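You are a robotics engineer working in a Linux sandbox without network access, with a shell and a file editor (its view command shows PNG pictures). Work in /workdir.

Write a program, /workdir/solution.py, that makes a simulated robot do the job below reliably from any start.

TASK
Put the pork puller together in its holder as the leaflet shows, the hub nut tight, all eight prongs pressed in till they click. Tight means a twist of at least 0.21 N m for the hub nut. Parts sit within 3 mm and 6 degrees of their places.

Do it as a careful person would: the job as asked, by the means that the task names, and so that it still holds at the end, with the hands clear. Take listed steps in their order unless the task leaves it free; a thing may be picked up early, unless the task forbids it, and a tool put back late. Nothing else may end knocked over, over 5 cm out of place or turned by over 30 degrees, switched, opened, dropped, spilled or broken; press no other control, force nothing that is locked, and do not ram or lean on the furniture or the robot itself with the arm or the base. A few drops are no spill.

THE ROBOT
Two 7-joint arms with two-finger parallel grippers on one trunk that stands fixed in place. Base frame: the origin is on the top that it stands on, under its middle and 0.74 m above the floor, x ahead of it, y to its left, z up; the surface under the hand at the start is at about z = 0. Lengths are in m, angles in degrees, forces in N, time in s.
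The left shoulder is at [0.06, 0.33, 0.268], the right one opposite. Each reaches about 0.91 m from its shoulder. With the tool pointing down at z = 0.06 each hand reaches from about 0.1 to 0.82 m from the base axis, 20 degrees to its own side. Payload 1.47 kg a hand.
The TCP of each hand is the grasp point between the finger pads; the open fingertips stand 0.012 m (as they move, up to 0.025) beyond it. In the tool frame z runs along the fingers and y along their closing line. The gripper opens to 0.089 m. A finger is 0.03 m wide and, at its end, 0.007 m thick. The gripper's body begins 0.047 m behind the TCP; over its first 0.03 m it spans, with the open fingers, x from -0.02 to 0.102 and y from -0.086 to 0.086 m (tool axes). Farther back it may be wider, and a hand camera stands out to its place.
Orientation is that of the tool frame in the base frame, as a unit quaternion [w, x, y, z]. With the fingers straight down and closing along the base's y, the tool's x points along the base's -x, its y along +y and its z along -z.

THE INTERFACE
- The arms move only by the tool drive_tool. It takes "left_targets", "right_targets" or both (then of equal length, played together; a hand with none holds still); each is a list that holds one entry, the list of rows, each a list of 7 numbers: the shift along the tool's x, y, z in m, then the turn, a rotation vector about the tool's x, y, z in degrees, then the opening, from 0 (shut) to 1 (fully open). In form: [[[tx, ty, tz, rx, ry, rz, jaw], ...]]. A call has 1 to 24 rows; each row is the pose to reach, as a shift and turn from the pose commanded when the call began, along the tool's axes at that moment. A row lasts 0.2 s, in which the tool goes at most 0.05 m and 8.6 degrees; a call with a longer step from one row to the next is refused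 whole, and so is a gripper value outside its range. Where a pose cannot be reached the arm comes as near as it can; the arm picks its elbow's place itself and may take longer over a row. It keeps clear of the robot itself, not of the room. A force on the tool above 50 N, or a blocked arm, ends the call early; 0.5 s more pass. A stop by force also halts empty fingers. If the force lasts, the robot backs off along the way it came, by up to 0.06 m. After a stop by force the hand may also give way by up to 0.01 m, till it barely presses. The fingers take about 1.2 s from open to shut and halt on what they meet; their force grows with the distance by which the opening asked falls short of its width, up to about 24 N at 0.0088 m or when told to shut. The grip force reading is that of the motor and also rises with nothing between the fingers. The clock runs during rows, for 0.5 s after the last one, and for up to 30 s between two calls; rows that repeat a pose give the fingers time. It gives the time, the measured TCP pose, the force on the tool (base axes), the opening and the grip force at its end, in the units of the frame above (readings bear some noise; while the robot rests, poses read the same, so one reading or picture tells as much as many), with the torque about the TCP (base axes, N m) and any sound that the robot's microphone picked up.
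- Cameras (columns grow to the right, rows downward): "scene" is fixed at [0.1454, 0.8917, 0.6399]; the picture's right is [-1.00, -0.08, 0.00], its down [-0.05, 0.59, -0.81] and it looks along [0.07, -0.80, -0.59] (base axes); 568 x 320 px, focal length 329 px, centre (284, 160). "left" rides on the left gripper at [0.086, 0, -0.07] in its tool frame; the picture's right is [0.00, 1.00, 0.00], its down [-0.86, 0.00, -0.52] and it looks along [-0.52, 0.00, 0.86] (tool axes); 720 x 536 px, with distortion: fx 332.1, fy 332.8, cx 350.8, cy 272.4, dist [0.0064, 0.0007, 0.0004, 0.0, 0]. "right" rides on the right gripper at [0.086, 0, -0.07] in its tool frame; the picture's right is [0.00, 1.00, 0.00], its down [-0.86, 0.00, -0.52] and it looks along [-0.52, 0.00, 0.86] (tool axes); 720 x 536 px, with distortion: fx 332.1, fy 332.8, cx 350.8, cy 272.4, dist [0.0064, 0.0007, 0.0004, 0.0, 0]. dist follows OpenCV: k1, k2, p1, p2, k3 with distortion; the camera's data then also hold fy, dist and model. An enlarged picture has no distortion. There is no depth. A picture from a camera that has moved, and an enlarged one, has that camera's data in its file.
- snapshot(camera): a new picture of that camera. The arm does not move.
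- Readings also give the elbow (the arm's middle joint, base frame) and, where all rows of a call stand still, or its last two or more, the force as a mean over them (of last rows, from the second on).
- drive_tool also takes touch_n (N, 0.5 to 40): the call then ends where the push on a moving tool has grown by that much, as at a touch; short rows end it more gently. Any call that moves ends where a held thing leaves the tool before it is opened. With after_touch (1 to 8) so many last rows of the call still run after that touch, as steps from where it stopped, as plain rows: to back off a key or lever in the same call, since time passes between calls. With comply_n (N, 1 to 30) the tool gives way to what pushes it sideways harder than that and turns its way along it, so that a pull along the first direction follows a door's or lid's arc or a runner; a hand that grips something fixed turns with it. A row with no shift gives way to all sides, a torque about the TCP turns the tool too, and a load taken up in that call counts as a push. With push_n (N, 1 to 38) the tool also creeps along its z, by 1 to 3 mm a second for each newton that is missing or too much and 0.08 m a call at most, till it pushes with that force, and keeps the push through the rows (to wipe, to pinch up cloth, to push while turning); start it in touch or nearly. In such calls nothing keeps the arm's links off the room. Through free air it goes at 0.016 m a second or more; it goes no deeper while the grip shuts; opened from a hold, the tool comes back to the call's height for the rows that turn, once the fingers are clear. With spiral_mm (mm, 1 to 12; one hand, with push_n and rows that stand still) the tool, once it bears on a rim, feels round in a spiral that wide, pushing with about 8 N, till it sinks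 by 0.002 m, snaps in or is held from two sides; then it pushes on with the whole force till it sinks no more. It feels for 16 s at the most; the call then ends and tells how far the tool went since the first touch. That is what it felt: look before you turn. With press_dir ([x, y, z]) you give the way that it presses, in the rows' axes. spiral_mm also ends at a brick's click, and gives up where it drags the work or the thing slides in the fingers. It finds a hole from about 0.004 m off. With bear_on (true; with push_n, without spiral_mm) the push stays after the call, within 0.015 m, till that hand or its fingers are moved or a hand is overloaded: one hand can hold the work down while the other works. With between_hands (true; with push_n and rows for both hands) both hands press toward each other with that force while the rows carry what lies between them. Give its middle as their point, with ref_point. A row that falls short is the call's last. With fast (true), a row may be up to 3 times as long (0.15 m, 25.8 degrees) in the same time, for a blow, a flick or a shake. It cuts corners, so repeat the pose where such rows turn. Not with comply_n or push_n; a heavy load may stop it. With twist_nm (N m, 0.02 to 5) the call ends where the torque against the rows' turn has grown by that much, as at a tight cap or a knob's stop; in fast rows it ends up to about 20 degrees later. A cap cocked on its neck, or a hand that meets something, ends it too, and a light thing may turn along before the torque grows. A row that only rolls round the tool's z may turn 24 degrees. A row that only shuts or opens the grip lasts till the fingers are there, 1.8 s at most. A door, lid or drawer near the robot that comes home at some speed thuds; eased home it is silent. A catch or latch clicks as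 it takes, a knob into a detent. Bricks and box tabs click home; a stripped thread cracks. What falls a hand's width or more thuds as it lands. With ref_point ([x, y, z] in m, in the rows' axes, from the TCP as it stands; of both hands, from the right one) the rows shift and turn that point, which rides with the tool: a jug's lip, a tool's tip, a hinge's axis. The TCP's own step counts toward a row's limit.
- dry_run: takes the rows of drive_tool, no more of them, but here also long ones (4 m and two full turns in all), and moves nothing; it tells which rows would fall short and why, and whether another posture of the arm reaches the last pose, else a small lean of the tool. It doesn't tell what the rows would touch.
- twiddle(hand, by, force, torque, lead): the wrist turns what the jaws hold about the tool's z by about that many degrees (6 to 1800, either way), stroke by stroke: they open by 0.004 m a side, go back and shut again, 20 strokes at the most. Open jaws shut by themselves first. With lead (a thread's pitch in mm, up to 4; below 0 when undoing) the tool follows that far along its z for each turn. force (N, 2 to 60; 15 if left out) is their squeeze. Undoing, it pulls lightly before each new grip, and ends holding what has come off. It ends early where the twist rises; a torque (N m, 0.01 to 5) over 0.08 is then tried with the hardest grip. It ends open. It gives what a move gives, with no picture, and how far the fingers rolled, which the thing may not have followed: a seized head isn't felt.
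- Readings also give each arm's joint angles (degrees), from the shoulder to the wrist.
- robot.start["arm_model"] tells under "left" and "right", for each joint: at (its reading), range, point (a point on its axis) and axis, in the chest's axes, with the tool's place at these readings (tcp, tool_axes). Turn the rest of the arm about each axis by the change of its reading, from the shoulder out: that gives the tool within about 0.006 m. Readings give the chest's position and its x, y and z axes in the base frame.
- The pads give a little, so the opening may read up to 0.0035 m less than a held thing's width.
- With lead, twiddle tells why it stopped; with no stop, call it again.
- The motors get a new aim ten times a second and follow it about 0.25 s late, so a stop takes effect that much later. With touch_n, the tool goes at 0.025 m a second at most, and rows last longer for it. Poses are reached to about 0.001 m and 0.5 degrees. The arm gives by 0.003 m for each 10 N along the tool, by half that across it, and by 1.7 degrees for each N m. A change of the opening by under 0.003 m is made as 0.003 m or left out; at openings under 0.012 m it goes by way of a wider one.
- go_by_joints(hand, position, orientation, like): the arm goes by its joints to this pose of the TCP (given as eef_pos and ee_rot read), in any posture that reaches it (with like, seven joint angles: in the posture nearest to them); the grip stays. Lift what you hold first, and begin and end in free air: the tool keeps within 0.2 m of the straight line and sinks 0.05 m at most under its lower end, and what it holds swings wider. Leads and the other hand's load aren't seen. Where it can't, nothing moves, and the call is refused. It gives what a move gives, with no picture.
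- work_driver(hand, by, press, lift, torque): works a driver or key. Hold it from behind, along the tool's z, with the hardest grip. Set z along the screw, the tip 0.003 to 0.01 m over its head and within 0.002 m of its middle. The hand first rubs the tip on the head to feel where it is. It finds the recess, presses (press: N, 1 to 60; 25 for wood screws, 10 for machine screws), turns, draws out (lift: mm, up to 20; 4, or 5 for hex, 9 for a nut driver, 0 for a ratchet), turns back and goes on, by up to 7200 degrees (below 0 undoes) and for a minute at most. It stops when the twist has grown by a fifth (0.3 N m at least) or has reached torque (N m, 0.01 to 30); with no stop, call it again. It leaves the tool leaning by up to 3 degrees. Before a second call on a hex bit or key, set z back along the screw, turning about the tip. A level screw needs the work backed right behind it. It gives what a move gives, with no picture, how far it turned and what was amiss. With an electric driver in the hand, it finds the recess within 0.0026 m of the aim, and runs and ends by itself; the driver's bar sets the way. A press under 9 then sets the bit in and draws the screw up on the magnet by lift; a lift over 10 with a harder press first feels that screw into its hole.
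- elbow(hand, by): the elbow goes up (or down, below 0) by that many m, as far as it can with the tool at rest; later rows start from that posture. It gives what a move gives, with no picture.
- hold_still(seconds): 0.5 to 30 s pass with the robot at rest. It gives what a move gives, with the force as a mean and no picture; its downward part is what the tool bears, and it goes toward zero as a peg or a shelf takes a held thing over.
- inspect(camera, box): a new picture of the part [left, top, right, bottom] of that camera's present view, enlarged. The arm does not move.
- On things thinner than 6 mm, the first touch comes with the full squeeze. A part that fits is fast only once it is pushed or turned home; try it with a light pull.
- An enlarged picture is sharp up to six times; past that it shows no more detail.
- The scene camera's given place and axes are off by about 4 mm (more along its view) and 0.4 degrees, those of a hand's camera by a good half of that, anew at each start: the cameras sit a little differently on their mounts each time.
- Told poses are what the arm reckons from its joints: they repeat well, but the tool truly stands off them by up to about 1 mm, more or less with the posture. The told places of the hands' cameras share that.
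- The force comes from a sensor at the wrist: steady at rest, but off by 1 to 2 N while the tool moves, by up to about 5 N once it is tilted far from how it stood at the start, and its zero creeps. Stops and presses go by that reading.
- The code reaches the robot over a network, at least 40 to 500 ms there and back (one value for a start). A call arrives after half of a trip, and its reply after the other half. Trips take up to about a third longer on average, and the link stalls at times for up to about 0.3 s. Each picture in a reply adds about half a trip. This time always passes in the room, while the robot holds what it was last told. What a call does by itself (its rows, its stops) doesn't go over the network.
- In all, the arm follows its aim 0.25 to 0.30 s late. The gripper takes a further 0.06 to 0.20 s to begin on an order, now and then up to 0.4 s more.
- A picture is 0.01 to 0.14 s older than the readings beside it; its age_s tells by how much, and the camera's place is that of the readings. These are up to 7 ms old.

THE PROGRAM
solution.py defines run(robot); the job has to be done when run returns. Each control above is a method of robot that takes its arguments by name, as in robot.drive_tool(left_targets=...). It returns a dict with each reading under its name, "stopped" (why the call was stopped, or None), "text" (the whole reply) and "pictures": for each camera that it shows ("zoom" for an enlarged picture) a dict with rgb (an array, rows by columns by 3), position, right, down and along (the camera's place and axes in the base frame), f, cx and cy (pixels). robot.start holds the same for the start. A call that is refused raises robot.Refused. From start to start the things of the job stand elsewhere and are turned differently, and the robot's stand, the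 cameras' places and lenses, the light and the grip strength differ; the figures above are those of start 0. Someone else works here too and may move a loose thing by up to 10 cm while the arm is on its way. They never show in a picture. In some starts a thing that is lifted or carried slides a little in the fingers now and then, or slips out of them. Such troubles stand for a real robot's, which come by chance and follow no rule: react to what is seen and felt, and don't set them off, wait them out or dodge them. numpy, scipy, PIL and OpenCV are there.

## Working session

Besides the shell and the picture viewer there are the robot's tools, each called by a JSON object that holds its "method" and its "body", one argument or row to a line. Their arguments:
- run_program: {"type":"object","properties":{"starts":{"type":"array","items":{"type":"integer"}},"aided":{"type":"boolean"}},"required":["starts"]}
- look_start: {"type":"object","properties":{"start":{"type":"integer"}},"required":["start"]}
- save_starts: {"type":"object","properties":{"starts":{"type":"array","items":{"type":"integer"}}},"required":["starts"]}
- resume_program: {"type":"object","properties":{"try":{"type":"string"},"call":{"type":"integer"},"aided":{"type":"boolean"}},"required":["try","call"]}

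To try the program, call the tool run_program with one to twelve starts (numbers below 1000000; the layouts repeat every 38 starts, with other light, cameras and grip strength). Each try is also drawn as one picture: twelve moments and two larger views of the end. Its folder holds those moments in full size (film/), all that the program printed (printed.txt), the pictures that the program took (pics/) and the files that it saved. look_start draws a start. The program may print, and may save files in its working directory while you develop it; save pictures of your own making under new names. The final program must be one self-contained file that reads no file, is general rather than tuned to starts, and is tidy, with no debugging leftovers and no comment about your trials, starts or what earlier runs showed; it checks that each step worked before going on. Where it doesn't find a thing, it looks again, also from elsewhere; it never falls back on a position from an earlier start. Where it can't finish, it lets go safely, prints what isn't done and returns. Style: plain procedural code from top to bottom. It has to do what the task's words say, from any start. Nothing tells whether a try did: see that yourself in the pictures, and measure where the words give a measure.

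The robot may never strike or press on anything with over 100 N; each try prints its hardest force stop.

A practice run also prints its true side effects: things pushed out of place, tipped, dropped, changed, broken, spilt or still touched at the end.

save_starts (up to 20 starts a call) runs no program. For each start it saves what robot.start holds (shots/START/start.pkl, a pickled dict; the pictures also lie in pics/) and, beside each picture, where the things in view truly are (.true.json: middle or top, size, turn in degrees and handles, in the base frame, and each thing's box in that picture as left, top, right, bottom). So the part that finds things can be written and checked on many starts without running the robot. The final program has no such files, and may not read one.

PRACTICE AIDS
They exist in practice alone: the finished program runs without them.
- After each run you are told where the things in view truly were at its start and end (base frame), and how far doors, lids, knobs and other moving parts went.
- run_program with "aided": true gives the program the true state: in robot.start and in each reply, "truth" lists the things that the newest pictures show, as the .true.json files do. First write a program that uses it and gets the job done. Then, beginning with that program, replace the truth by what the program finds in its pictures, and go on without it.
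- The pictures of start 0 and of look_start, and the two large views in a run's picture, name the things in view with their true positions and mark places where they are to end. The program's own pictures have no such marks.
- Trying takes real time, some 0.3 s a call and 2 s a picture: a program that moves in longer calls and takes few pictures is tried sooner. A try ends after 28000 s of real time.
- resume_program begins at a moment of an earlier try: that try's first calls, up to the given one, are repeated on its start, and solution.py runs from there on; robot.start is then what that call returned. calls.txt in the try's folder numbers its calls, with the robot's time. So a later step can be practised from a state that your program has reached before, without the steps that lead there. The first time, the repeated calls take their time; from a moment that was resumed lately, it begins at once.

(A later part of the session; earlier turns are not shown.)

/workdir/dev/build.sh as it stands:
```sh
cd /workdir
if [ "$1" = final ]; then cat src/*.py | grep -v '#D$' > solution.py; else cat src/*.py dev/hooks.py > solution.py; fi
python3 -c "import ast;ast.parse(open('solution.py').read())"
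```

```bash
cd /workdir && cat src/c_fit.py; cat dev/drops.py; cat dev/lost.py; cat /tmp/t8.py; ls; ls runs* | head -50
```

```text
def inside(shape, points, margin):
    """Which of the points lie in the shape when it is grown by the margin."""
    found = np.zeros(points.shape[:-1], bool)
    for solid in shape:
        if 'low' in solid:
            found |= ((points > solid['low'] - margin) & (points < solid['high'] + margin)).all(-1)
            continue
        outer, inner = solid['outer'], solid['inner']
        r, z = np.hypot(points[..., 0] - solid['at'][0], points[..., 1] - solid['at'][1]), points[..., 2] - solid['at'][2]
        near = (z > outer[0, 1] - margin) & (z < outer[-1, 1] + margin) & (r < outer[:, 0].max() + margin)
        r, height = r[near], z[near]
        hit = r < np.interp(height, outer[:, 1], outer[:, 0]) + margin
        if len(inner):
            hit &= r > np.interp(height, inner[:, 1], inner[:, 0]) - margin
        found[near] |= hit
    return found


def distance(shape, points):
    """How far each point lies from the shape, with its bores filled."""
    gaps = []
    for solid in shape:
        if 'low' in solid:
            gaps.append(length(np.maximum(np.maximum(solid['low'] - points, points - solid['high']), 0)))
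            continue
        local, outer = points - solid['at'], solid['outer']
        r, z = length(local[:, :2]), local[:, 2]
        gaps += [np.hypot(np.maximum(r - max(r0, r1), 0), z - np.clip(z, z0, z1))
                 for (r0, z0), (r1, z1) in zip(outer, outer[1:]) if z1 > z0]
    return np.min(gaps, axis=0)


def skin(shape, spacing):
    """Points on the outside of a shape."""
    points = []
    for solid in shape:
        if 'low' in solid:
            ticks = [np.linspace(low, high, int((high - low) / spacing) + 2)
                     for low, high in zip(solid['low'], solid['high'])]
            grid = np.stack(np.meshgrid(*ticks), -1).reshape(-1, 3)
            points.append(grid[((grid == solid['low']) | (grid == solid['high'])).any(1)])
            continue
        profile = np.vstack([solid['outer'][0] * [0, 1], solid['outer']])
        rings = [ring for first, second in zip(profile, profile[1:])
                 for ring in np.linspace(first, second, int(length(second - first) / spacing) + 2)[1:]]
        points += [ring_points(solid['at'] + UP * z, r, spacing)[:, :3] for r, z in rings]
    return np.vstack(points)


def height_of(name):
    return max(solid['outer'][-1, 1] for solid in SHAPES[name] if 'outer' in solid)


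def radius_of(name):
    return max(solid['outer'][:, 0].max() for solid in SHAPES[name] if 'outer' in solid)


def ends_of(name, pose):
    return to_base(pose, [0 * UP, height_of(name) * UP])


def flipped(name, pose):
    return chain(pose, (height_of(name) * UP, turn([180, 0, 0])))


def line_points(start, end, spacing):
    """Points along a line, each followed by the line's direction."""
    step = np.subtract(end, start)
    count = int(round(length(step) / spacing))
    along = (np.arange(count)[:, None] + 0.5) / max(count, 1)
    return np.hstack([start + along * step, np.tile(step / max(length(step), 1e-9), (count, 1))])


def ring_points(middle, radius, spacing):
    angle = np.linspace(0, 2 * np.pi, max(8, int(2 * np.pi * radius / spacing)), endpoint=False)
    cos, sin, zero = np.cos(angle), np.sin(angle), 0 * angle
    return np.hstack([middle + radius * np.c_[cos, sin, zero], np.c_[-sin, cos, zero]])


def shape_edges(shape, eye, spacing):
    """Creases and silhouettes of a shape seen from the eye, in the shape's frame."""
    edges = []
    for solid in shape:
        if 'low' in solid:
            corners = np.array([solid['low'], solid['high']])
            for axis in range(3):
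                for i, j in ((0, 0), (0, 1), (1, 0), (1, 1)):
                    ends = corners.copy()
                    ends[:, axis - 1], ends[:, axis - 2] = corners[i, axis - 1], corners[j, axis - 2]
                    edges.append(line_points(*ends, 2 * spacing))
            continue
        at, outer = solid['at'], solid['outer']
        edges += [ring_points(at + UP * z, r, spacing) for r, z in np.vstack([outer, solid['inner']]) if r > 0]
        sight = eye - at
            if z1 - z0 > spacing:
                cosine = (r0 + (r1 - r0) * (sight[2] - z0) / (z1 - z0)) / length(sight[:2])
                for side in (-1, 1) if abs(cosine) < 1 else ():
                    out = turn(UP * (heading(sight) + side * np.degrees(np.arccos(cosine))))[:, 0]
                    edges.append(line_points(at + out * r0 + UP * z0, at + out * r1 + UP * z1, spacing))
    return np.vstack(edges)


def unhidden(points, eye, bodies):
    """Which of the points can be seen from the eye past the bodies, pairs of shape and pose."""
    ways = (eye - points) / length(eye - points)[:, None]
    steps = np.r_[0.3, 0.6, 1, 1.5, np.arange(2, 30, 1.5), np.arange(30, length(eye - points).max(initial=0) / MM, 5)] * MM
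    rays = points[:, None] + steps[:, None] * ways[:, None]
    clear = np.ones(len(points), bool)
    for shape, pose in bodies:
        clear[clear] = ~inside(shape, to_local(pose, rays[clear]), -0.1 * MM).any(1)
    return clear


# ---------------------------------------------------------------- measuring in pictures

def project(view, points):
    local = to_local(view.pose, points)
    flat = local[..., :2] / np.maximum(local[..., 2:], 1e-3)
    flat = flat * (1 + view.bulge * (flat ** 2).sum(-1, keepdims=True))
    return flat * view.focal + view.centre


def in_picture(view, pixels):
    return ((pixels > 3) & (pixels < np.array(view.rgb.shape[1::-1]) - 4)).all(-1)


def sample(image, pixels):
    pixels = np.asarray(pixels, np.float32)
    return cv2.remap(image, pixels[..., 0], pixels[..., 1], cv2.INTER_LINEAR, borderMode=cv2.BORDER_REPLICATE)


def prepare(view):
    """Adds a smoothed picture, its noise and a field of edge directions that ignores contrast."""
    view.smooth = cv2.GaussianBlur(np.sqrt(view.rgb.astype(np.float32) + 8), (0, 0), 1.0)
    gx, gy = (cv2.Sobel(view.smooth, cv2.CV_32F, *order, scale=0.125) for order in ((1, 0), (0, 1)))
    xx, yy, xy = (gx * gx).sum(2), (gy * gy).sum(2), (gx * gy).sum(2)
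    view.noise = max(float(np.sqrt(np.median(xx + yy))), 0.012)
    view.field = np.dstack([xx - yy, 2 * xy]) / (xx + yy + (3 * view.noise) ** 2)[..., None]
    return view


def visible_edges(view, shape, pose, others=()):
    """Points on the edges of a placed shape that the view shows, and the edges' normals in the picture."""
    eye = view.pose[0]
    spacing = max(1.0 * MM, 7 * length(pose[0] - eye) / view.focal[0])
    edges = shape_edges(shape, to_local(pose, eye), min(spacing, 4 * MM))
    points, ways = to_base(pose, edges[:, :3]), edges[:, 3:] @ pose[1].T
    keep = in_picture(view, project(view, points))
    keep[keep] = unhidden(points[keep], eye, [(shape, pose), *view.screens, *others])
    points, ways = points[keep], ways[keep]
    along = project(view, points + ways * 1e-4) - project(view, points)
    return points, along[:, ::-1] * [1, -1] / (length(along)[:, None] + 1e-12)


def edge_offsets(view, pixels, normals, reach):
    """For each pixel, how far along its normal the best edge lies, and how clear that edge is (0 to 1)."""
    steps = np.arange(-reach - 1, reach + 1.01, 0.5)
    across = pixels[:, None] + steps[:, None] * normals[:, None]
    along = (normals[:, ::-1] * [1, -1])[:, None]
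    profile = sum(sample(view.smooth, across + side * along) for side in (-2, 0, 2)) / 3
    slope = length(profile[:, 2:] - profile[:, :-2]) / view.noise
    steps = steps[1:-1]
    peak = (slope[:, 1:-1] >= slope[:, :-2]) & (slope[:, 1:-1] >= slope[:, 2:])
    merit = peak * slope[:, 1:-1] / (slope[:, 1:-1] + 3) * (1 - 0.5 * (steps[1:-1] / reach) ** 2)
    best, rows = merit.argmax(1) + 1, np.arange(len(pixels))
    before, top, after = slope[rows, best - 1], slope[rows, best], slope[rows, best + 1]
    offsets = steps[best] + np.clip(0.25 * (before - after) / np.minimum(before - 2 * top + after, -1e-6), -0.5, 0.5)
    return offsets, peak[rows, best - 1] * top ** 2 / (top ** 2 + 6)


def doubled(normals):
    return np.c_[normals[:, 0] ** 2 - normals[:, 1] ** 2, 2 * normals[:, 0] * normals[:, 1]].astype(np.float32)


def edges_met(view, pixels, normals):
    """For each pixel, how surely an edge passes through it across its normal (0 to 1)."""
    offsets, clear = edge_offsets(view, pixels, normals, 2)
    field = sample(view.field, (pixels + offsets[:, None] * normals)[None])[0]
    return clear * (abs(offsets) < 1.2) * ((field * doubled(normals)).sum(1) > 0.8 * length(field))


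def pixel_slopes(pixels_at, values, spread):
    """The pixels at the values, and how they move with each value per unit of its spread."""
    pixels = pixels_at(values)
    nudges = np.diag(spread * 1e-3)
    slopes = [[(moved - here) * 1e3 for moved, here in zip(pixels_at(values + nudge), pixels)] for nudge in nudges]
    return pixels, [np.stack(of_view, -1) for of_view in zip(*slopes)]


def settle(views, normals, pixels_at, values, spread, reaches=(5, 3, 2, 2)):
    """Moves the values, kept near zero by their spread, till the model's pixels lie on edges.

    Returns them with the share of the model's edge points that are met.
    """
    for reach in reaches:
        pixels, slopes = pixel_slopes(pixels_at, values, spread)
        offsets, clear = np.hstack([edge_offsets(*found, reach) for found in zip(views, pixels, normals)])
        rates = np.einsum('nik,ni->nk', np.vstack(slopes), np.vstack(normals))
        prior, step = values / np.maximum(spread, 1e-12), np.zeros(len(values))
        for _ in range(6):
            weights = 0.2 * clear / (1 + ((offsets - rates @ step) / (0.3 * reach)) ** 2)
            weighted = rates.T * weights
            step = np.linalg.solve(weighted @ rates + np.eye(len(values)), weighted @ offsets - prior)
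        values = values + step * spread
    met = np.hstack([edges_met(*found) for found in zip(views, pixels_at(values), normals)])
    return values, float(met.sum() / (len(met) + 10))


def grid_starts(views, normals, pixels_at, search):
    """The few best values on a grid that spans the search range, and the grid's pitch in pixels."""
    pixels, slopes = pixel_slopes(pixels_at, 0 * search, search)
    spans = np.percentile(abs(np.einsum('nik,ni->nk', np.vstack(slopes), np.vstack(normals))), 85, axis=0)
    pitch = 2.0
    while np.prod(2 * (spans // pitch) + 1) > 12000:
        pitch *= 1.15
    ticks = [np.linspace(-1, 1, 2 * int(n) + 1) if n else [0] for n in spans // pitch]
    grid = np.stack(np.meshgrid(*ticks), -1).reshape(-1, len(search)).astype(np.float32)
    support = 0
    for view, here, slope, normal in zip(views, pixels, slopes, normals):
        few = slice(None, None, len(here) // 300 + 1)
        moved = (grid @ slope[few].reshape(-1, len(search)).T.astype(np.float32)).reshape(len(grid), -1, 2)
        field = sample(cv2.GaussianBlur(view.field, (0, 0), 0.5 * pitch), moved + here[few].astype(np.float32))
        support = support + field.reshape(len(grid), -1) @ doubled(normal[few]).ravel()
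    starts = []
    for _ in range(3):
        starts.append(grid[support.argmax()])
        support[(abs(grid - starts[-1]) * spans < 2.5 * pitch).all(1)] = -np.inf
    return [start * search for start in starts], pitch


def shifted(pose, values, frame):
    """The pose after a shift and a turn (six values) along and about the axes of the frame."""
    spin = turn(frame[1] @ values[3:])
    return frame[0] + frame[1] @ values[:3] + spin @ (pose[0] - frame[0]), spin @ pose[1]


def merit_of(result):
    return result[1]


def fit(views, shape, pose, spread, search=None, frame=None, others=()):
    """Fits a shape to the views from a rough pose; returns the pose and the share of its edges that are met.

    Spread (how far each value is free) and search (how far it is scanned) are three shifts in mm and three
    turns in degrees, in the frame, which is upright at the pose unless given.
    """
    units = np.array([MM, MM, MM, 1, 1, 1])
    frame = frame or (pose[0], np.eye(3))

    def model(start):
        placed = shifted(pose, start, frame)
        found = [(view, *visible_edges(view, shape, placed, others)) for view in views]
        found = [(view, to_local(placed, points), normals) for view, points, normals in found if len(points) > 15]

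        def pixels_at(values):
            moved = shifted(pose, values, frame)
            return [project(view, to_base(moved, points)) for view, points, _ in found]
        return [view for view, _, _ in found], [normals for _, _, normals in found], pixels_at

    starts, pitch = [np.zeros(6)], 4
    if search is not None and (seen := model(starts[0]))[0]:
        found, pitch = grid_starts(*seen, np.array(search) * units)
        starts += found
    best = np.zeros(6), 0.0
    for start in starts:
        seen = model(start)
        if seen[0]:
            result = settle(*seen, start, np.array(spread) * units, (np.ceil(pitch) + 2, 4, 3, 2, 2))
            best = max(best, result, key=merit_of)
    return shifted(pose, best[0], frame), best[1]

import sys,glob,re,pickle,numpy as np
for d in sorted(glob.glob(f'/workdir/runs/{sys.argv[1]}*')):
    L=open(d+'/log.txt').read().split('\n'); cur=None; st=d.split('start')[1]
    for l in L:
        if 'DROP' in l or (cur is None and '=== ' in l and 'prong' in l):
            if 'DROP' in l: cur=dict(drop=re.search(r'DROP (.*) at row (\d+) of (\d+)',l).groups(),ev=[],truth=None)
        elif cur is not None:
            m=re.match(r'\[\d+\] search(\d+) .* truth (.*)',l)
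            if m:
                cur['ev'].append('s'+m.group(1))
                if cur['truth'] is None and m.group(2)!='[]': cur['truth']=re.sub(r'array|[\[\]\(\)]|\.0?|np\.float64| +',lambda x:' ' if x.group(0).isspace() else '',m.group(2))
            elif 'truth found' in l:
                e=np.array(re.search(r'mine-true \[(.*?)\]',l).group(1).split(),float); t=re.search(r'tilt (.*)',l).group(1); cur['ev'].append(f'F{np.linalg.norm(e):.0f}mm t{t}')
            elif re.search(r'\] plan ',l): m=re.search(r'(seat|aside) cost (\S+) (\w)\w+ style (\d+)',l); cur['ev'].append(f'{m.group(1)}{float(m.group(2)):.0f}{m.group(3)}{m.group(4)}')
            elif 'SETBACK' in l and 'slipped' not in l or 'SETBACK' in l and cur['ev']:
                e='!'+re.sub(r'(the )?(short|long) prong \d ?|the ','',l.split('SETBACK ')[1])[:14]
                if e not in cur['ev'][-1:]: cur['ev'].append(e)
            elif 'OUTCOME' in l:
                n,k,c=cur['drop']; print(st,n[0]+n[-1],f'{k}/{c}','OK ' if l.endswith('ok') else 'BAD',(cur['truth'] or '')[:48],'|',' '.join(cur['ev'])[:130]); cur=None
exec(open('/workdir/dev/showfit.py').read().split("if __name__")[0])
for f in ('e_move','f_task'): exec(open(f'/workdir/src/{f}.py').read())
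def log(s): print(s)
def show(p): return f"({p[0][0]*1e3:.1f} {p[0][1]*1e3:.1f} {p[0][2]*1e3:.1f} y{yaw_of(p):.1f} t{tilt_of(p):.1f})"
def case(run,state,first,count=6):
    d=glob.glob(f'/workdir/runs/{run}*')[0]; vars(job).update(pickle.load(open(f'{d}/state{state:02d}.pkl','rb'))[1])
    V=[loadview(d,i) for i in range(first,first+count)]
    for v in V: v.masks=colour_masks(v)
    return V
def search(run,n,quiet=False):
    d=glob.glob(f'/workdir/runs/{run}*')[0]; S=pickle.load(open(f'{d}/search{n:02d}.pkl','rb'))
    vars(job).update(pickle.load(open(sorted(glob.glob(f'{d}/state*.pkl'))[0],'rb'))[1]); job.poses=S['poses']; job.mishaps=[]
    V=[with_colours(loadview(d,i)) for i in S['views']]; name=S['name']
    T=[(np.array(t['centre'])/MM,t['tilt'],t['yaw']) for t in S['truth'] if t['name']==dict(shaft='drive shaft', guard='splash guard', sleeve='spacer sleeve', disc='prong disc', nut='hub nut').get(name,name[:-2])]
    print('##',run,n,name,T)
    return name,V,S
exec(open('/workdir/dev/lost.py').read())
import itertools
def plans(run,n,pose=None):
    name,V,S=search(run,n)
    job.lost={name:1}
    t=time.time()
    cells=open_cells(S['place'],0.16,job.poses['leaflet'])
    guesses=[S['last'],S['seat'],*likely_poses(name,V,job.poses,cells)]
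    pose,merit=max((fit_stray(name,g,V,bodies()) for g in guesses),key=merit_of)
    print('found',show(pose),merit,time.time()-t)
    job.poses[name]=pose
    for seat in (S['seat'],None):
        t=time.time(); st=grip_styles(name,bool(seat)); print([ (round(p[0],1),*p[1:]) for p in itertools.islice(grip_plans(name,st,seat),4)],len(st),time.time()-t)
_log=log
def log(s):
    if 'stray' in s: print(s)
plans('032_start108',2); plans('032_start36',2); plans('032_start29',4); plans('032_start29',22);  plans('032_start4',5)
dev
pics
runs
shots
solution.py
src
start0
002_start1
004_start0
005_start0
006_start0
007_start0
008_start0
009_start0
010_start0
011_start39
011_start40
011_start43
012_start38
012_start42
012_start45
012_start48
012_start50
012_start55
012_start59
012_start66
012_start67
012_start74
013_start1
014_start1
015_start1
016_start1
016_start6
017_start0
017_start1
017_start10
017_start21
017_start28
017_start6
018_start6
019_start6
020_start6
021_start6
022_start6
023_start6
024_start0
024_start1
024_start10
024_start17
024_start21
024_start29
024_start36
024_start7
025_start29
026_start21
027_start0
027_start21
```

```bash
cd /workdir && python3 dev/drops.py 033; cat dev/lg.sh dev/res.sh
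```

```text
38 s1 9/23 OK   291, -108, 42, 0, -132 | s01 s02 F1mm t0.4/0 seat25r10
38 s2 12/16 BAD 266, -62, 6, 90, -116 | s03 s04 F1mm t90.0/90 !no way to reac
38 s3 3/20 OK   275, -256, 42, 0, -106 | s05 s06 F1mm t1.5/0 seat36r10
38 s4 2/18 OK   276, -321, 42, 0, -85 | s07 s08 F1mm t0.7/0 seat36l10
38 l1 12/15 OK  387, -16, 6, 90, -123 | s09 s10 F1mm t90.0/90 seat44r3
38 l2 5/20 OK   303, -246, 54, 0, -140 | s11 s12 F1mm t0.4/0 seat6r0
38 l3 15/17 BAD  | !does not go in
38 l4 2/14 OK  140, 65, 6, 90, 45,  385, -270, 6, 90, -170 | s13 s14 F1mm t90.0/90 seat38r7
39 s1 3/15 BAD  85, -90, 13, 113, -53 | s01 s02 F2mm t113.6/113 !no way to reac
39 s2 18/24 OK  359, -19, 6, 90, 154 | s03 s04 s05 s06 s07 F1mm t90.0/90 seat44l23 !fingers did no seat50l19
39 s3 4/16 OK   163, -110, 42, 0, -81 | s08 s09 F1mm t0.1/0 seat33l5
39 s4 17/28 BAD 235, -5, 6, 90, -70 | s10 s11 F2mm t89.7/90 !no way to reac
39 l1 6/14 OK  308, 22, 6, 90, 89 | s12 s13 F1mm t90.0/90 aside53l55 seat39r7
39 l2 8/16 OK  239, 22, 39, 0, -144 | s14 s15 F2mm t0.0/0 seat6l0
39 l3 10/17 BAD 175, 62, 6, 90, -140 | s16 s17 F2mm t90.0/90 !no way to reac
39 l4 5/13 OK  279, -26, 6, 90, -16 | s18 s19 F5mm t90.0/90 seat44l7 !lies other way aside42l23 seat37r7 !is not where i s20 s21 F2mm t90.0/90 seat40r3
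40 s1 18/19 OK   319, -231, 149, 68, 91 | s01 s02 F3mm t68.1/68 seat30r28
40 s2 16/17 BAD  272, -222, 143, 90, -128 | s03 s04 s05 s06 !is nowhere to 
40 s3 12/26 OK   272, -222, 143, 90, -128,  277, -430, 42, 0, -4 | s07 s08 F1mm t0.1/0 seat18r10
40 s4 10/13 BAD  270, -224, 143, 90, -127,  308, -489, 6, 90, -1 | s09 s10 F1mm t90.0/90 !no way to reac
40 l1 2/13 OK   271, -443, 53, 0, -55 | s11 s12 F1mm t0.4/0 seat6r0
40 l2 18/23 OK  367, 8, 6, 90, 155 | s13 s14 s15 s16 s17 s18 F2mm t90.0/90 seat38l7
42 s1 1/18 BAD  166, -515, 20, 90, 23 | s01 s02 F1mm t89.3/90 !no way to reac
42 s2 10/20 OK   264, -406, 28, 0, -33 | s03 s04 F1mm t0.0/0 seat18r11
42 s3 18/19 BAD  232, -297, 143, 90, -104 | s05 s06 F1mm t89.7/90 aside14r20 !fingers did no aside13r4 !fingers did no aside22r5 !fingers did no aside27r4 !is not where i
42 s4 12/18 OK   -58, -468, 6, 90, 165,  277, -410, 6, 90, -143 | s07 s08 F2mm t90.0/90 aside48r39 seat40r23 !fingers did no seat44r19
42 l1 2/27 OK   217, -480, 54, 0, -104 | s09 s10 F2mm t0.3/0 seat11r1
42 l2 18/25 BAD  466, -315, 6, 90, 174 | s11 s12 s13 s14 F1mm t90.0/90 !no way to reac
42 l3 18/26 OK   343, -370, 6, 90, -6 | s15 s16 F1mm t90.0/90 aside41r23 seat47r15
42 l4 5/16 BAD  299, -469, 6, 90, -29 | s17 s18 F2mm t90.0/90 seat37r7 !is not where i s19 s20 F2mm t90.0/90 !no way to reac
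45 s1 3/15 BAD  267, -223, 23, 103, 36 | s01 s02 F2mm t104.6/103 !no way to reac
45 s2 15/20 BAD  292, -170, 20, 90, 34 | s03 s04 F2mm t90.2/90 !no way to reac
45 s3 18/21 BAD  131, -130, 6, 90, 163 | s05 s06 F1mm t90.0/90 !no way to reac
45 s4 18/19 BAD 261, -11, 143, 90, 19 | s07 s08 F0mm t89.7/90 !no way to reac
45 l1 11/19 BAD 298, -46, 14, 76, -79 | s09 s10 F2mm t74.7/76 !no way to reac
45 l2 8/16 OK   339, -145, 53, 0, -81 | s11 s12 F2mm t0.7/0 seat4r0
45 l3 18/27 BAD 231, -35, 143, 90, -129 | s13 s14 F96mm t94.9/76 !no way to reac
45 l4 1/13 OK  231, -35, 143, 90, -129,  461, -210, 6, 90, -122 | s15 s16 F1mm t90.0/90 seat47r7
48 s1 11/13 BAD  301, -307, 6, 90, 170 | s01 s02 s03 !is nowhere to 
48 s2 11/16 BAD  301, -307, 6, 90, 170, 273, -88, 143, 90, -130 | s04 s05 F1mm t89.2/90 !no way to reac
48 s3 18/27 BAD  301, -307, 6, 90, 170,  313, -163, 6, 90, 102 | s06 s07 F1mm t90.0/90 !no way to reac
48 s4 8/25 OK   313, -163, 6, 90, 102,  325, -384, 6, 90, -103 | s08 s09 F1mm t90.0/90 seat47r19
48 l1 10/18 BAD  423, -135, 6, 90, -7 | s10 s11 F1mm t90.0/90 !no way to reac
48 l2 16/18 BAD  96, 138, 6, 90, -105 | s12 s13 s14 s15 s16 !is nowhere to 
48 l3 12/28 OK   96, 138, 6, 90, -105,  270, -249, 20, 90, -99 | s17 s18 F2mm t91.6/90 aside55r55 seat45r11
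48 l4 7/11 BAD  96, 138, 6, 90, -105,  297, -157, 6, 90, -115 | s19 s20 F1mm t90.0/90 !no way to reac
50 s1 10/17 OK   363, -293, 6, 90, -150 | s01 s02 F1mm t90.0/90 seat54r11
50 s2 17/24 BAD  403, -258, 6, 90, 93 | s03 s04 F2mm t90.0/90 !no way to reac
50 s3 5/15 OK   262, -426, 42, 0, -81 | s05 s06 F1mm t0.2/0 seat36r11
50 s4 9/23 OK   276, -428, 42, 0, -106 | s07 s08 F2mm t0.2/0 seat28r10
50 l1 5/20 OK   303, -374, 53, 0, -137,  253, -165, 176, 0, 18 | s09 s10 F1mm t0.0/0 seat11r0
50 l3 18/19 BAD  | !socket for can
50 l4 6/23 BAD  57, -140, 17, 113, 143,  -64, -151, 6, 90, -27, | s15 s16 s17 s18 s19 s20 !is nowhere to 
55 s1 11/27 BAD 235, 80, 18, 89, -3 | s01 s02 s03 F11mm t28.5/89 !no way to reac
55 s2 9/16 BAD 229, 80, 18, 90, -48, 487, -53, 6, 90, 9 | s04 s05 s06 !is nowhere to 
55 s3 2/24 OK  229, 80, 18, 90, -48, 487, -53, 6, 90, 9,  183,  | s07 s08 F1mm t0.4/0 seat23l10
55 s4 3/18 BAD 229, 80, 18, 90, -48, 487, -53, 6, 90, 9,  225,  | s09 s10 F1mm t0.2/0 !no way to reac
55 l1 7/11 OK  316, 37, 6, 90, 25 | s11 s12 F2mm t90.0/90 seat39l7
55 l2 6/17 OK  298, 1, 6, 90, -60 | s13 s14 F1mm t90.0/90 seat40l3 !left hand did 
55 l3 6/15 BAD 234, 3, 6, 90, 13 | s15 s16 F0mm t90.0/90 !no way to reac
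55 l4 4/10 OK  291, 1, 6, 90, -10 | s17 s18 F1mm t90.0/90 aside35l7 seat37r3
59 s1 1/16 OK  159, 37, 43, 0, -97 | s01 s02 F1mm t0.0/0 seat19l10
59 s2 18/26 BAD 276, 214, 165, 0, -164 | s03 s04 s05 s06 !is nowhere to 
59 s3 4/13 OK  276, 214, 165, 0, -164, 192, 52, 20, 90, -172 | s07 s08 F3mm t88.1/90 aside39r3 seat40r23 !fingers did no seat42l23
59 s4 18/19 OK  276, 214, 165, 0, -165, 300, 206, 165, 0, -133 | s09 s10 F2mm t0.2/0 seat36l13
59 l1 11/26 BAD 262, 129, 6, 90, 38 | s11 s12 F14mm t67.8/90 seat60r54 !fingers did no seat56l34 !fingers did no seat62l35 !fingers did no seat63r55 !fingers did no
59 l2 5/19 BAD 262, 129, 6, 90, 38, 184, -6, 20, 90, -75 | s13 s14 F2mm t89.1/90 !no way to reac
59 l3 16/22 BAD 262, 129, 6, 90, 38, 272, 218, 143, 90, 50 | s15 s16 F86mm t90.0/90 seat38l3 !does not go in seat42l7 !slipped out of s17 s18 F34mm t64.9/90 seat53l18 !is not where i s19 s20 
59 l4 9/11 OK  264, 130, 6, 90, 38, 271, 217, 143, 90, 47, 303, | s23 s24 F2mm t90.0/90 seat65l23
# sh dev/lg.sh RUNPREFIX [all]
for d in /workdir/runs/$1*; do echo "## $d"; if [ "$2" = all ]; then cat $d/log.txt; else grep -v "^\[[0-9]*\]       \. " $d/log.txt | grep -v "\] travel"; fi | sed 's/np.float64//g' | cut -c1-190; done
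# sh dev/res.sh RUNPREFIX STATENO [extra.py]
cd /workdir; sh dev/build.sh
python3 - "$@" <<'PY'
import sys,glob,pickle,base64
f=glob.glob(f'runs/{sys.argv[1]}*/state{int(sys.argv[2]):02d}.pkl')[0]; b=open(f,'rb').read()
open('solution.py','a').write(f"\nDBG.resume = {base64.b64encode(b)!r}\n"+(open(sys.argv[3]).read() if len(sys.argv)>3 else ''))
print(f,'call',pickle.loads(b)[0])
PY
```

```bash
cd /workdir && for d in runs/02[4-9]* runs/030* runs/032*; do if grep -q "left the tool" $d/log.txt 2>/dev/null; then echo "## $d"; grep -B2 -A2 "left the tool" $d/log.txt | grep -E "travel|SETBACK|  \. " | cut -c1-110; fi; done 2>/dev/null | head -80; ls runs | sed 's/_start.*//' | uniq -c | tail -12
```

```text
## runs/024_start36
[117]       . r n2 (172.6 -429.4 182.2 y-47.9 t170.0) err [ 0.07 -0.08 -0.44] [-0.06  0.05 -0.11] F[-0.2 -0.1 
[117] travel right to [ 0.27 -0.25  0.2 ] top 0.205 slack 2.4
[120]       . r n11 (272.1 -247.9 205.3 y29.8 t169.6) err [-0.4   0.83  0.  ] [-0.2   0.27 -0.  ] F[-0.2  0.1 
[120] SETBACK the shaft slipped out of the fingers
## runs/030_start108
[229] travel left to [0.27 0.15 0.24] top 0.240 slack 1.0
[232]       . l n13 (384.3 245.7 189.7 y-11.8 t179.9) err [114.84  95.48 -50.28] [-0.11 -0.05 32.91] F[ 0.2  0
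[232] SETBACK the sleeve slipped out of the fingers
## runs/030_start109
[131] travel right to [ 0.27 -0.05  0.2 ] top 0.205 slack 2.4
[134]       . r n9 (271.9 -47.9 204.4 y30.4 t170.0) err [ 0.22  1.05 -0.83] [-0.29 -0.12  0.42] F[-0.2 -0.4  0
[134] SETBACK the shaft slipped out of the fingers
## runs/030_start83
[217] travel left to [0.22 0.   0.24] top 0.238 slack 1.6
[220]       . l n20 (296.4 412.9 188.8 y51.4 t179.6) err [ 75.1  412.52 -49.24] [ 0.4  -0.14 96.38] F[-0.1 -0.
[220] SETBACK the disc slipped out of the fingers
## runs/032_start108
[316] travel left to [0.27 0.15 0.23] top 0.231 slack 1.0
[320]       . l n15 (398.7 276.8 174.7 y-7.5 t179.6) err [129.61 126.44 -56.31] [ 0.23  0.03 37.23] F[ 1.   0.
[320] SETBACK the nut slipped out of the fingers
[724] travel right to [0.3  0.12 0.23] top 0.234 slack 2.0
[730]       . r n23 (204.2 27.6 234.5 y10.3 t168.7) err [-96.81 -91.26   6.87] [-2.23 -8.6  54.73] F[-0.6  1. 
[730] SETBACK the short prong 4 slipped out of the fingers
## runs/032_start29
[571] travel right to [0.3  0.18 0.22] top 0.230 slack 2.0
[577]       . r n23 (356.2 26.8 230.2 y85.4 t179.7) err [  57.29 -150.16    7.44] [-0.07 -0.45 40.7 ] F[-0.6  
[577] SETBACK the short prong 1 slipped out of the fingers
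[942] travel right to [0.21 0.15 0.23] top 0.280 slack 2.0
[948]       . r n23 (364.5 -29.8 279.3 y53.6 t179.8) err [ 150.8  -180.39   46.04] [-0.46  0.14  8.99] F[-0.6 
[948] SETBACK the long prong 3 slipped out of the fingers
## runs/032_start36
[171] travel right to [ 0.27 -0.25  0.2 ] top 0.205 slack 2.4
[176]       . r n11 (272.1 -250.6 204.7 y29.2 t170.1) err [ 0.59 -1.17 -0.22] [-0.1   0.15 -0.52] F[-0.1 -0.2 
[176] SETBACK the shaft slipped out of the fingers
[234] travel right to [ 0.29 -0.27  0.17] top 0.169 slack 0.1
[239]       . r n17 (300.7 -283.5 147.8 y103.8 t148.0) err [ 10.61 -18.71 -20.96] [-52.01 -14.62 -20.72] F[ 0.
[239] SETBACK the shaft slipped out of the fingers
## runs/032_start83
[753] travel right to [ 0.22 -0.06  0.23] top 0.234 slack 1.1
[755]       . r n10 (350.7 -227.5 155.2 y10.6 t179.5) err [ 130.26 -171.69  -78.33] [ -0.11  -0.57 -34.6 ] F[-
[755] SETBACK the long prong 4 slipped out of the fingers
      1 022
      1 023
      8 024
      1 025
      1 026
      4 027
      1 028
      1 029
     12 030
      8 031
     12 032
     10 033
```

```bash
cd /workdir && grep -n -E "DROP|SETBACK|OUTCOME|stopped|heard|plan " runs/033_start50/log.txt | sed -n '38,100p' | cut -c1-170; echo; grep -n -E "force" runs/033_start42/log.txt | cut -c1-200 | head
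```

```text
507:[705] plan short prong 3 seat cost 28.2 right style 5 285 45 after 2
527:[745]    ! heard: thud
528:[745] DROP short prong 3 at row 5 of 15 (285.3 -365.8 195.1 y-154.5 t167.6)
529:[747] SETBACK the short prong 3 slipped out of the fingers
568:[779] plan short prong 3 seat cost 36.2 right style 11 15 45 after 2
635:[816]    ! heard: snap
636:[816]    push 15 (242.6 -175.0 196.9 y43.9 t169.9) F[-1.2, -1.2, 12.9] ['heard: snap']
637:[818]    push 1 (242.8 -174.8 197.2 y43.8 t169.6) F[0.2, 0.5, -1.4] ['heard: snap']
642:[822] OUTCOME short prong 3 ok
644:[822] plan short prong 4 seat cost 21.1 right style 1 45 315 after 2
662:[845]    ! heard: thud
663:[845] DROP short prong 4 at row 9 of 23 (294.2 -394.2 187.5 y-58.6 t171.7)
664:[847] SETBACK the short prong 4 slipped out of the fingers
703:[878] plan short prong 4 seat cost 28.5 right style 10 60 315 after 2
735:[919]    ! heard: snap
736:[919]    push 15 (298.1 -178.1 193.5 y-45.0 t178.9) F[1.1, -1.8, 13.0] ['heard: snap']
737:[921]    push 1 (297.1 -178.1 194.2 y-45.1 t179.6) F[-0.6, 0.2, 0.8] ['heard: snap']
742:[924] OUTCOME short prong 4 ok
744:[924] plan long prong 1 seat cost 12.7 right style 0 165 45 after 2
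764:[951] DROP long prong 1 at row 5 of 20 (315.9 -344.9 239.5 y48.5 t179.7)
765:[953] SETBACK the long prong 1 slipped out of the fingers
804:[986] plan long prong 1 seat cost 11.4 right style 0 285 45 after 2
835:[1020]    ! heard: snap
836:[1020]    push 15 (327.7 -149.8 192.1 y-44.7 t179.2) F[3.4, -0.3, 13.9] ['heard: snap']
837:[1022]    push 1 (325.6 -149.5 192.9 y-44.7 t179.7) F[1.0, -0.6, 1.3] ['heard: snap']
842:[1025] OUTCOME long prong 1 ok
844:[1025] plan long prong 2 seat cost 8.5 right style 0 165 135 after 2
850:[1039] SETBACK the long prong 2 is not where it was
924:[1111] no plan after 0
925:[1111] no plan after 0
926:[1111] SETBACK no way to reach the long prong 2
929:[1126] no plan after 0
930:[1126] no plan after 0
931:[1126] SETBACK no way to reach the long prong 2
934:[1138] no plan after 0
935:[1138] no plan after 0
936:[1138] SETBACK no way to reach the long prong 2
939:[1151] no plan after 0
940:[1151] no plan after 0
941:[1151] SETBACK no way to reach the long prong 2
942:[1151] OUTCOME long prong 2 GAVE UP
944:[1151] plan long prong 3 seat cost 5.9 right style 0 15 315 after 3
965:[1191] DROP long prong 3 at row 18 of 19 (213.9 -150.7 234.3 y-45.0 t179.7)
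991:[1198]    ! heard: snap
993:[1199]    ! stopped in row 1 (right hand): the force on the tool passed its limit at 50 N (the readings are from after the stop); the commanded pose is now the measur
999:[1219]    push 6 (212.5 -151.3 213.2 y-40.4 t178.9) F[-1.4, -0.1, 7.9] ['heard: snap']
1017:[1220] SETBACK the socket for the long prong 3 cannot be made out
1060:[1230] SETBACK the socket for the long prong 3 cannot be made out
1118:[1242] SETBACK the socket for the long prong 3 cannot be made out
1176:[1250] SETBACK the socket for the long prong 3 cannot be made out
1217:[1257] SETBACK the socket for the long prong 3 cannot be made out
1218:[1257] OUTCOME long prong 3 GAVE UP
1226:[1275] plan long prong 4 seat cost 10.5 right style 0 15 45 after 2
1243:[1292]    ! heard: thud
1244:[1292] DROP long prong 4 at row 6 of 23 (284.7 -442.1 195.8 y-56.8 t179.9)
1245:[1293] SETBACK the long prong 4 slipped out of the fingers
1353:[1402] SETBACK the long prong 4 is nowhere to be seen
1356:[1405] SETBACK the long prong 4 is nowhere to be seen
1359:[1406] SETBACK the long prong 4 is nowhere to be seen
1362:[1407] SETBACK the long prong 4 is nowhere to be seen
1363:[1407] OUTCOME long prong 4 GAVE UP

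546:[796]    ! stopped in row 2 (right hand): the force on the tool passed its limit at 63 N (the readings are from after the stop); the commanded pose is now the measured one
562:[824]    ! stopped in row 2 (right hand): the force on the tool passed its limit at 56 N (the readings are from after the stop); the commanded pose is now the measured one
583:[859]    ! stopped in row 2 (right hand): the force on the tool passed its limit at 54 N (the readings are from after the stop); the commanded pose is now the measured one
```

```bash
cd /workdir && sed -n '960,1000p' runs/033_start50/log.txt | cut -c1-200; echo; sed -n '535,550p' runs/033_start42/log.txt | cut -c1-200; echo; grep -A28 "DROP long prong 3" runs/033_start38/log.txt | cut -c1-170
```

```text
[1182]    fit#237 v121 long prong 3 (240.5 -485.2 24.3 y-115.1 t0.3) moved [-0.5  -0.2  -0.38] q0.28
[1182]    fit#238 v121 long prong 3 (241.0 -482.8 13.7 y-115.1 t1.5) moved [-0.03  2.19  3.04] q0.24
[1182]    slide [ 0.18  0.49 -0.27] [-0.04 -0.12  0.  ] q0.60
[1182] travel right to [ 0.21 -0.15  0.23] top 0.280 slack 2.0
[1186]       . r n5 (240.4 -484.8 279.3 y-100.1 t179.7) err [-0.61  0.13 -0.44] [-0.08  0.01  0.  ] F[-0.3  0.2  0.7] o12.5 J[-67 -53  18 147  14  84  42] 
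[1191] DROP long prong 3 at row 18 of 19 (213.9 -150.7 234.3 y-45.0 t179.7)
[1192] travel right to [ 0.21 -0.15  0.23] top 0.233 slack 2.2
[1193]       . r n1 (213.6 -149.0 233.6 y-44.9 t179.3) err [0.66 0.85 0.11] [-0.32 -0.05  0.01] F[-0.7  0.1  3.1] o8.4 J[-21 -80  43 150  43 101  43] 
[1195]    fit#239 v122 long prong 3 (213.3 -150.0 178.1 y-60.0 t0.2) moved [ 0.4   0.08 -0.32] q0.20
[1195]    fit#240 v122 long prong 3 (213.2 -150.0 172.0 y-60.0 t0.5) moved [ 0.37  0.02 -0.43] q0.22
[1195]    fit#241 v122 long prong 3 (213.5 -150.6 153.3 y-60.0 t0.8) moved [ 0.62 -0.5  -5.09] q0.35
[1195]    fit#242 v122 long prong 3 (189.5 -126.5 192.9 y-66.5 t46.9) moved [ 0.26 -0.1  -0.31] q0.08
[1195]    fit#243 v122 long prong 3 (192.5 -129.5 189.0 y-64.2 t39.5) moved [ 0.91 -0.73 -0.82] q0.13
[1195]    fit#244 v122 long prong 3 (194.2 -131.3 186.9 y-63.4 t35.8) moved [ 0.06 -0.    0.01] q0.11
[1195]    fit#245 v122 long prong 3 (198.0 -134.9 184.3 y-62.0 t28.5) moved [ 1.05 -0.76 -0.03] q0.12
[1195]    fit#246 v122 long prong 3 (200.1 -137.6 182.2 y-61.3 t23.4) moved [ 0.14 -0.5  -0.01] q0.03
[1195]    fit#247 v122 long prong 3 (204.6 -141.4 180.2 y-60.6 t15.6) moved [ 1.52 -1.2  -0.4 ] q0.12
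[1195]    fit#248 v122 long prong 3 (206.7 -143.3 177.4 y-60.3 t11.8) moved [ 0.45  0.17 -1.96] q0.08
[1195]    fit#249 v122 long prong 3 (210.0 -146.5 175.1 y-60.1 t6.2) moved [ 0.45  0.22 -3.55] q0.13
[1195]    fit#250 v122 long prong 3 (213.8 -150.6 176.2 y-60.0 t0.9) moved [ 0.93 -0.59 -2.26] q0.16
[1195]    fit#251 v122 long prong 3 (215.9 -155.0 178.2 y-60.1 t7.2) moved [-0.31 -1.62 -0.51] q0.32
[1195]    fit#252 v122 long prong 3 (220.6 -156.9 175.7 y-60.3 t12.0) moved [ 1.15 -0.24 -3.71] q0.23
[1195]    fit#253 v122 long prong 3 (223.8 -161.2 176.0 y-60.7 t18.1) moved [ 1.17 -1.39 -4.65] q0.17
[1195]    fit#254 v122 long prong 3 (226.5 -163.8 182.8 y-61.5 t25.4) moved [ 0.78 -0.84  0.41] q0.17
[1195]    fit#255 v122 long prong 3 (229.7 -169.0 182.1 y-62.4 t31.3) moved [ 1.01 -3.13 -2.39] q0.30
[1195]    fit#256 v122 long prong 3 (232.5 -171.9 183.7 y-63.4 t36.7) moved [ 1.01 -3.25 -3.42] q0.30
[1195]    fit#257 v122 long prong 3 (233.1 -172.5 190.5 y-65.0 t42.7) moved [-0.94 -1.27  0.38] q0.29
[1195]    fit#258 v122 long prong 3 (234.7 -173.9 193.4 y-66.6 t47.6) moved [-1.68 -0.28  0.03] q0.22
[1195]    slide [-0.27 -0.29 -0.32] [-0.05 -0.05 -0.  ] q0.20
[1195]    fit#259 v122 disc (267.8 -149.5 132.3 y0.1 t0.1) moved [-0.8   0.61 -0.05] q0.57
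[1195]    truth above long prong 3: mine-true [-0.21 -0.9  39.43] yaw -60.0/-50.0 tilt 0.2/1
[1198]    ! heard: snap
[1198]       . r n1 (213.8 -145.2 227.0 y-44.8 t178.7) err [ 1.79  3.98 19.66] [ 0.84 -0.79  0.15] F[-8.2 -3.9 38.1] o10.3 J[ 33 -51  13 156  10  73  84] 
[1199]    ! stopped in row 1 (right hand): the force on the tool passed its limit at 50 N (the readings are from after the stop); the commanded pose is now the measured one
[1199]       . r n1 (213.0 -148.1 214.4 y-44.9 t179.6) err [0.99 1.08 7.06] [0.32 0.05 0.04] F[ 2.7  0.  -1. ] o12.9 J[ 33 -50  13 158  11  72  84] STOP
[1200]       . r n1 (212.6 -147.9 214.2 y-44.7 t179.3) err [0.59 1.28 6.86] [ 0.44 -0.25  0.3 ] F[ 0.  -1.2  4.3] o12.9 J[ 33 -51  14 158  11  72  83] 
[1201]       . r n1 (212.2 -147.3 214.0 y-44.9 t179.2) err [0.19 1.88 6.66] [ 0.25 -0.42  0.04] F[-2.3 -2.1 16.8] o12.9 J[ 33 -51  14 158  11  71  84] 
[1202]       . r n1 (211.9 -148.0 213.6 y-44.7 t178.9) err [-0.14  1.19 22.26] [ 0.16 -0.63  0.3 ] F[ 2.6 -0.2  0.9] o12.9 J[ 33 -51  14 158  11  71  84] STOP
[1202]    depth -10.3 of 10.0
[1219]    push 6 (212.5 -151.3 213.2 y-40.4 t178.9) F[-1.4, -0.1, 7.9] ['heard: snap']
[1219]    depth -9.9 of 10.0

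[775]    fit#115 v77 short prong 3 (210.3 -295.1 143.4 y164.9 t89.2) moved [ 3.57 -1.35 -0.  ] q0.32
[777]       . r n1 (203.3 -360.2 160.6 y-18.4 t105.1) err [ 0.08 -0.68 -0.16] [-0.14  0.03  0.29] F[ 1.6  0.2 -0.4] o32.0 J[-31 -11 -46 161  27  94 -71] 
[778]       . r n1 (203.2 -360.2 160.6 y-18.2 t105.2) err [-0.02 -0.68 -0.16] [-0.23  0.07  0.44] F[ 1.6  0.3 -0.6] o32.0 J[-31 -11 -46 161  27  94 -71] 
[779]       . r n1 (203.1 -359.2 160.3 y-18.8 t104.7) err [-0.12  0.32 -0.46] [ 0.28  0.15 -0.15] F[ 1.6  0.2 -0.6] o32.0 J[-31 -11 -46 161  27  94 -71] 
[782]       . r n2 (215.3 -310.5 147.8 y-18.7 t104.8) err [0.06 0.42 0.46] [ 0.05 -0.21 -0.02] F[ 1.9  0.  -0.2] o32.0 J[-30 -17 -43 170  31  87 -68] 
[782]    fit#116 v78 short prong 3 (261.3 -309.3 143.9 y164.9 t90.5) moved [ 0.96  0.55 -0.26] q0.51
[782]    fit#117 v78 short prong 3 (210.9 -294.0 143.0 y164.3 t89.4) moved [ 3.42 -0.03 -0.35] q0.45
[783]       . r n1 (217.1 -312.0 147.8 y-17.9 t105.0) err [ 0.87 -0.93  0.54] [ 0.01  0.15 -0.16] F[ 1.6  0.2 -0.3] o32.0 J[-29 -16 -42 169  31  87 -68] 
[784]       . r n1 (216.7 -310.9 147.8 y-17.9 t105.0) err [0.47 0.17 0.54] [ 0.01  0.15 -0.16] F[ 1.8  0.2 -0.6] o32.0 J[-29 -17 -42 169  31  87 -68] 
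[786]       . r n1 (215.9 -311.3 147.3 y-17.7 t104.9) err [-0.33 -0.23  0.04] [ 0.05 -0.16  0.05] F[ 1.7  0.1 -0.4] o32.0 J[-29 -16 -42 169  31  87 -69] 
[791] SETBACK the fingers did not close on the short prong 3
[796]    ! stopped in row 2 (right hand): the force on the tool passed its limit at 63 N (the readings are from after the stop); the commanded pose is now the measured one
[796]       . r n2 (215.4 -309.8 163.0 y-17.8 t107.0) err [ -0.8   1.4 -43.2] [-1.98  1.56  0.07] F[ 1.3 -2.3 -5.9] o43.6 J[-32 -25 -40 171  28  88 -60] STOP
[796] === short prong 3 state15 call 359
[796] no plan after 0
[796] plan short prong 3 aside cost 12.7 right style 4 285 285 after 1

[1129] DROP long prong 3 at row 15 of 17 (215.5 48.2 241.3 y-44.9 t179.2)
[1134] travel left to [0.21 0.05 0.23] top 0.232 slack 2.6
[1135]       . l n1 (214.8 49.9 231.6 y-45.3 t179.2) err [ 0.52  0.49 -0.34] [ 0.17 -0.64 -0.07] F[ 1.3  3.8 18. ] o24.8 J[ 42 -30  16 143   8  67   8] 
[1135]    fit#222 v123 long prong 3 (216.2 51.3 178.3 y-60.2 t0.7) moved [0.8  0.89 0.48] q0.11
[1135]    fit#223 v123 long prong 3 (215.8 50.1 174.0 y-60.2 t0.9) moved [ 0.37 -0.26  2.16] q0.12
[1135]    fit#224 v123 long prong 3 (216.0 50.1 152.6 y-60.2 t1.0) moved [ 0.53 -0.29 -5.25] q0.13
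[1135]    fit#225 v123 long prong 3 (191.7 74.0 193.4 y-66.8 t49.5) moved [-0.6   0.45  1.22] q0.05
[1135]    fit#226 v123 long prong 3 (194.6 71.3 188.8 y-64.3 t41.9) moved [-0.02  0.1  -0.19] q0.08
[1135]    fit#227 v123 long prong 3 (198.6 68.3 186.1 y-62.6 t34.3) moved [ 1.46 -0.42  0.01] q0.10
[1135]    fit#228 v123 long prong 3 (201.5 65.3 186.5 y-61.7 t28.3) moved [ 1.62 -0.67  2.82] q0.11
[1135]    fit#229 v123 long prong 3 (202.5 62.6 182.4 y-61.2 t23.7) moved [-0.29 -0.43  0.87] q0.08
[1135]    fit#230 v123 long prong 3 (206.4 59.2 179.5 y-60.6 t16.9) moved [ 0.59 -0.83 -0.49] q0.09
[1135]    fit#231 v123 long prong 3 (210.0 57.3 180.3 y-60.3 t11.4) moved [0.97 0.46 1.55] q0.08
[1135]    fit#232 v123 long prong 3 (212.6 53.1 177.8 y-60.2 t5.0) moved [ 0.4  -0.58 -0.27] q0.07
[1135]    fit#233 v123 long prong 3 (217.1 50.3 178.5 y-60.2 t1.6) moved [ 1.69 -0.12  0.63] q0.10
[1135]    fit#234 v123 long prong 3 (220.5 45.2 176.5 y-60.4 t8.4) moved [ 1.84 -1.89 -1.6 ] q0.16
[1135]    fit#235 v123 long prong 3 (222.5 43.7 179.0 y-60.7 t12.6) moved [ 0.61 -0.23  0.09] q0.16
[1135]    fit#236 v123 long prong 3 (225.4 41.2 183.2 y-61.3 t19.3) moved [0.44 0.44 3.14] q0.15
[1135]    fit#237 v123 long prong 3 (226.9 39.6 184.1 y-61.8 t23.5) moved [-1.06  1.93  2.28] q0.12
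[1135]    fit#238 v123 long prong 3 (232.2 32.1 179.7 y-62.8 t30.5) moved [ 1.37 -2.59 -4.22] q0.13
[1135]    fit#239 v123 long prong 3 (232.9 32.8 186.0 y-63.9 t35.7) moved [-0.65  0.8  -0.39] q0.10
[1135]    fit#240 v123 long prong 3 (236.1 27.4 187.8 y-65.7 t42.2) moved [ 0.15 -2.02 -1.49] q0.13
[1135]    fit#241 v123 long prong 3 (237.6 25.8 191.5 y-67.7 t47.9) moved [-0.66 -1.25 -1.12] q0.14
[1135]    slide [ 0.14 -1.26  0.47] [ 0.07  0.09 -0.  ] q0.11
[1135]    fit#242 v123 disc (267.4 49.6 131.8 y0.5 t0.2) moved [-2.94 -0.05 -0.45] q0.54
[1135]    truth above long prong 3: mine-true [11.   -4.74 31.87] yaw -60.2/-51.0 tilt 0.7/15
[1138]    ! heard: thud
[1138]       . l n1 (209.5 49.0 195.7 y-44.8 t178.7) err [-1.56  0.39 -9.57] [ 0.64 -0.01 -0.26] F[ 0.2 -0.1  0.1] o34.0 J[ 42 -28  18 147   9  61   9] 
[1138]       . l n1 (211.2 49.8 205.0 y-44.7 t179.4) err [ 0.14  1.19 -0.27] [-0.03 -0.11 -0.11] F[ 0.3  0.2 -0.1] o34.3 J[ 42 -29  17 147   9  62   8] 
```

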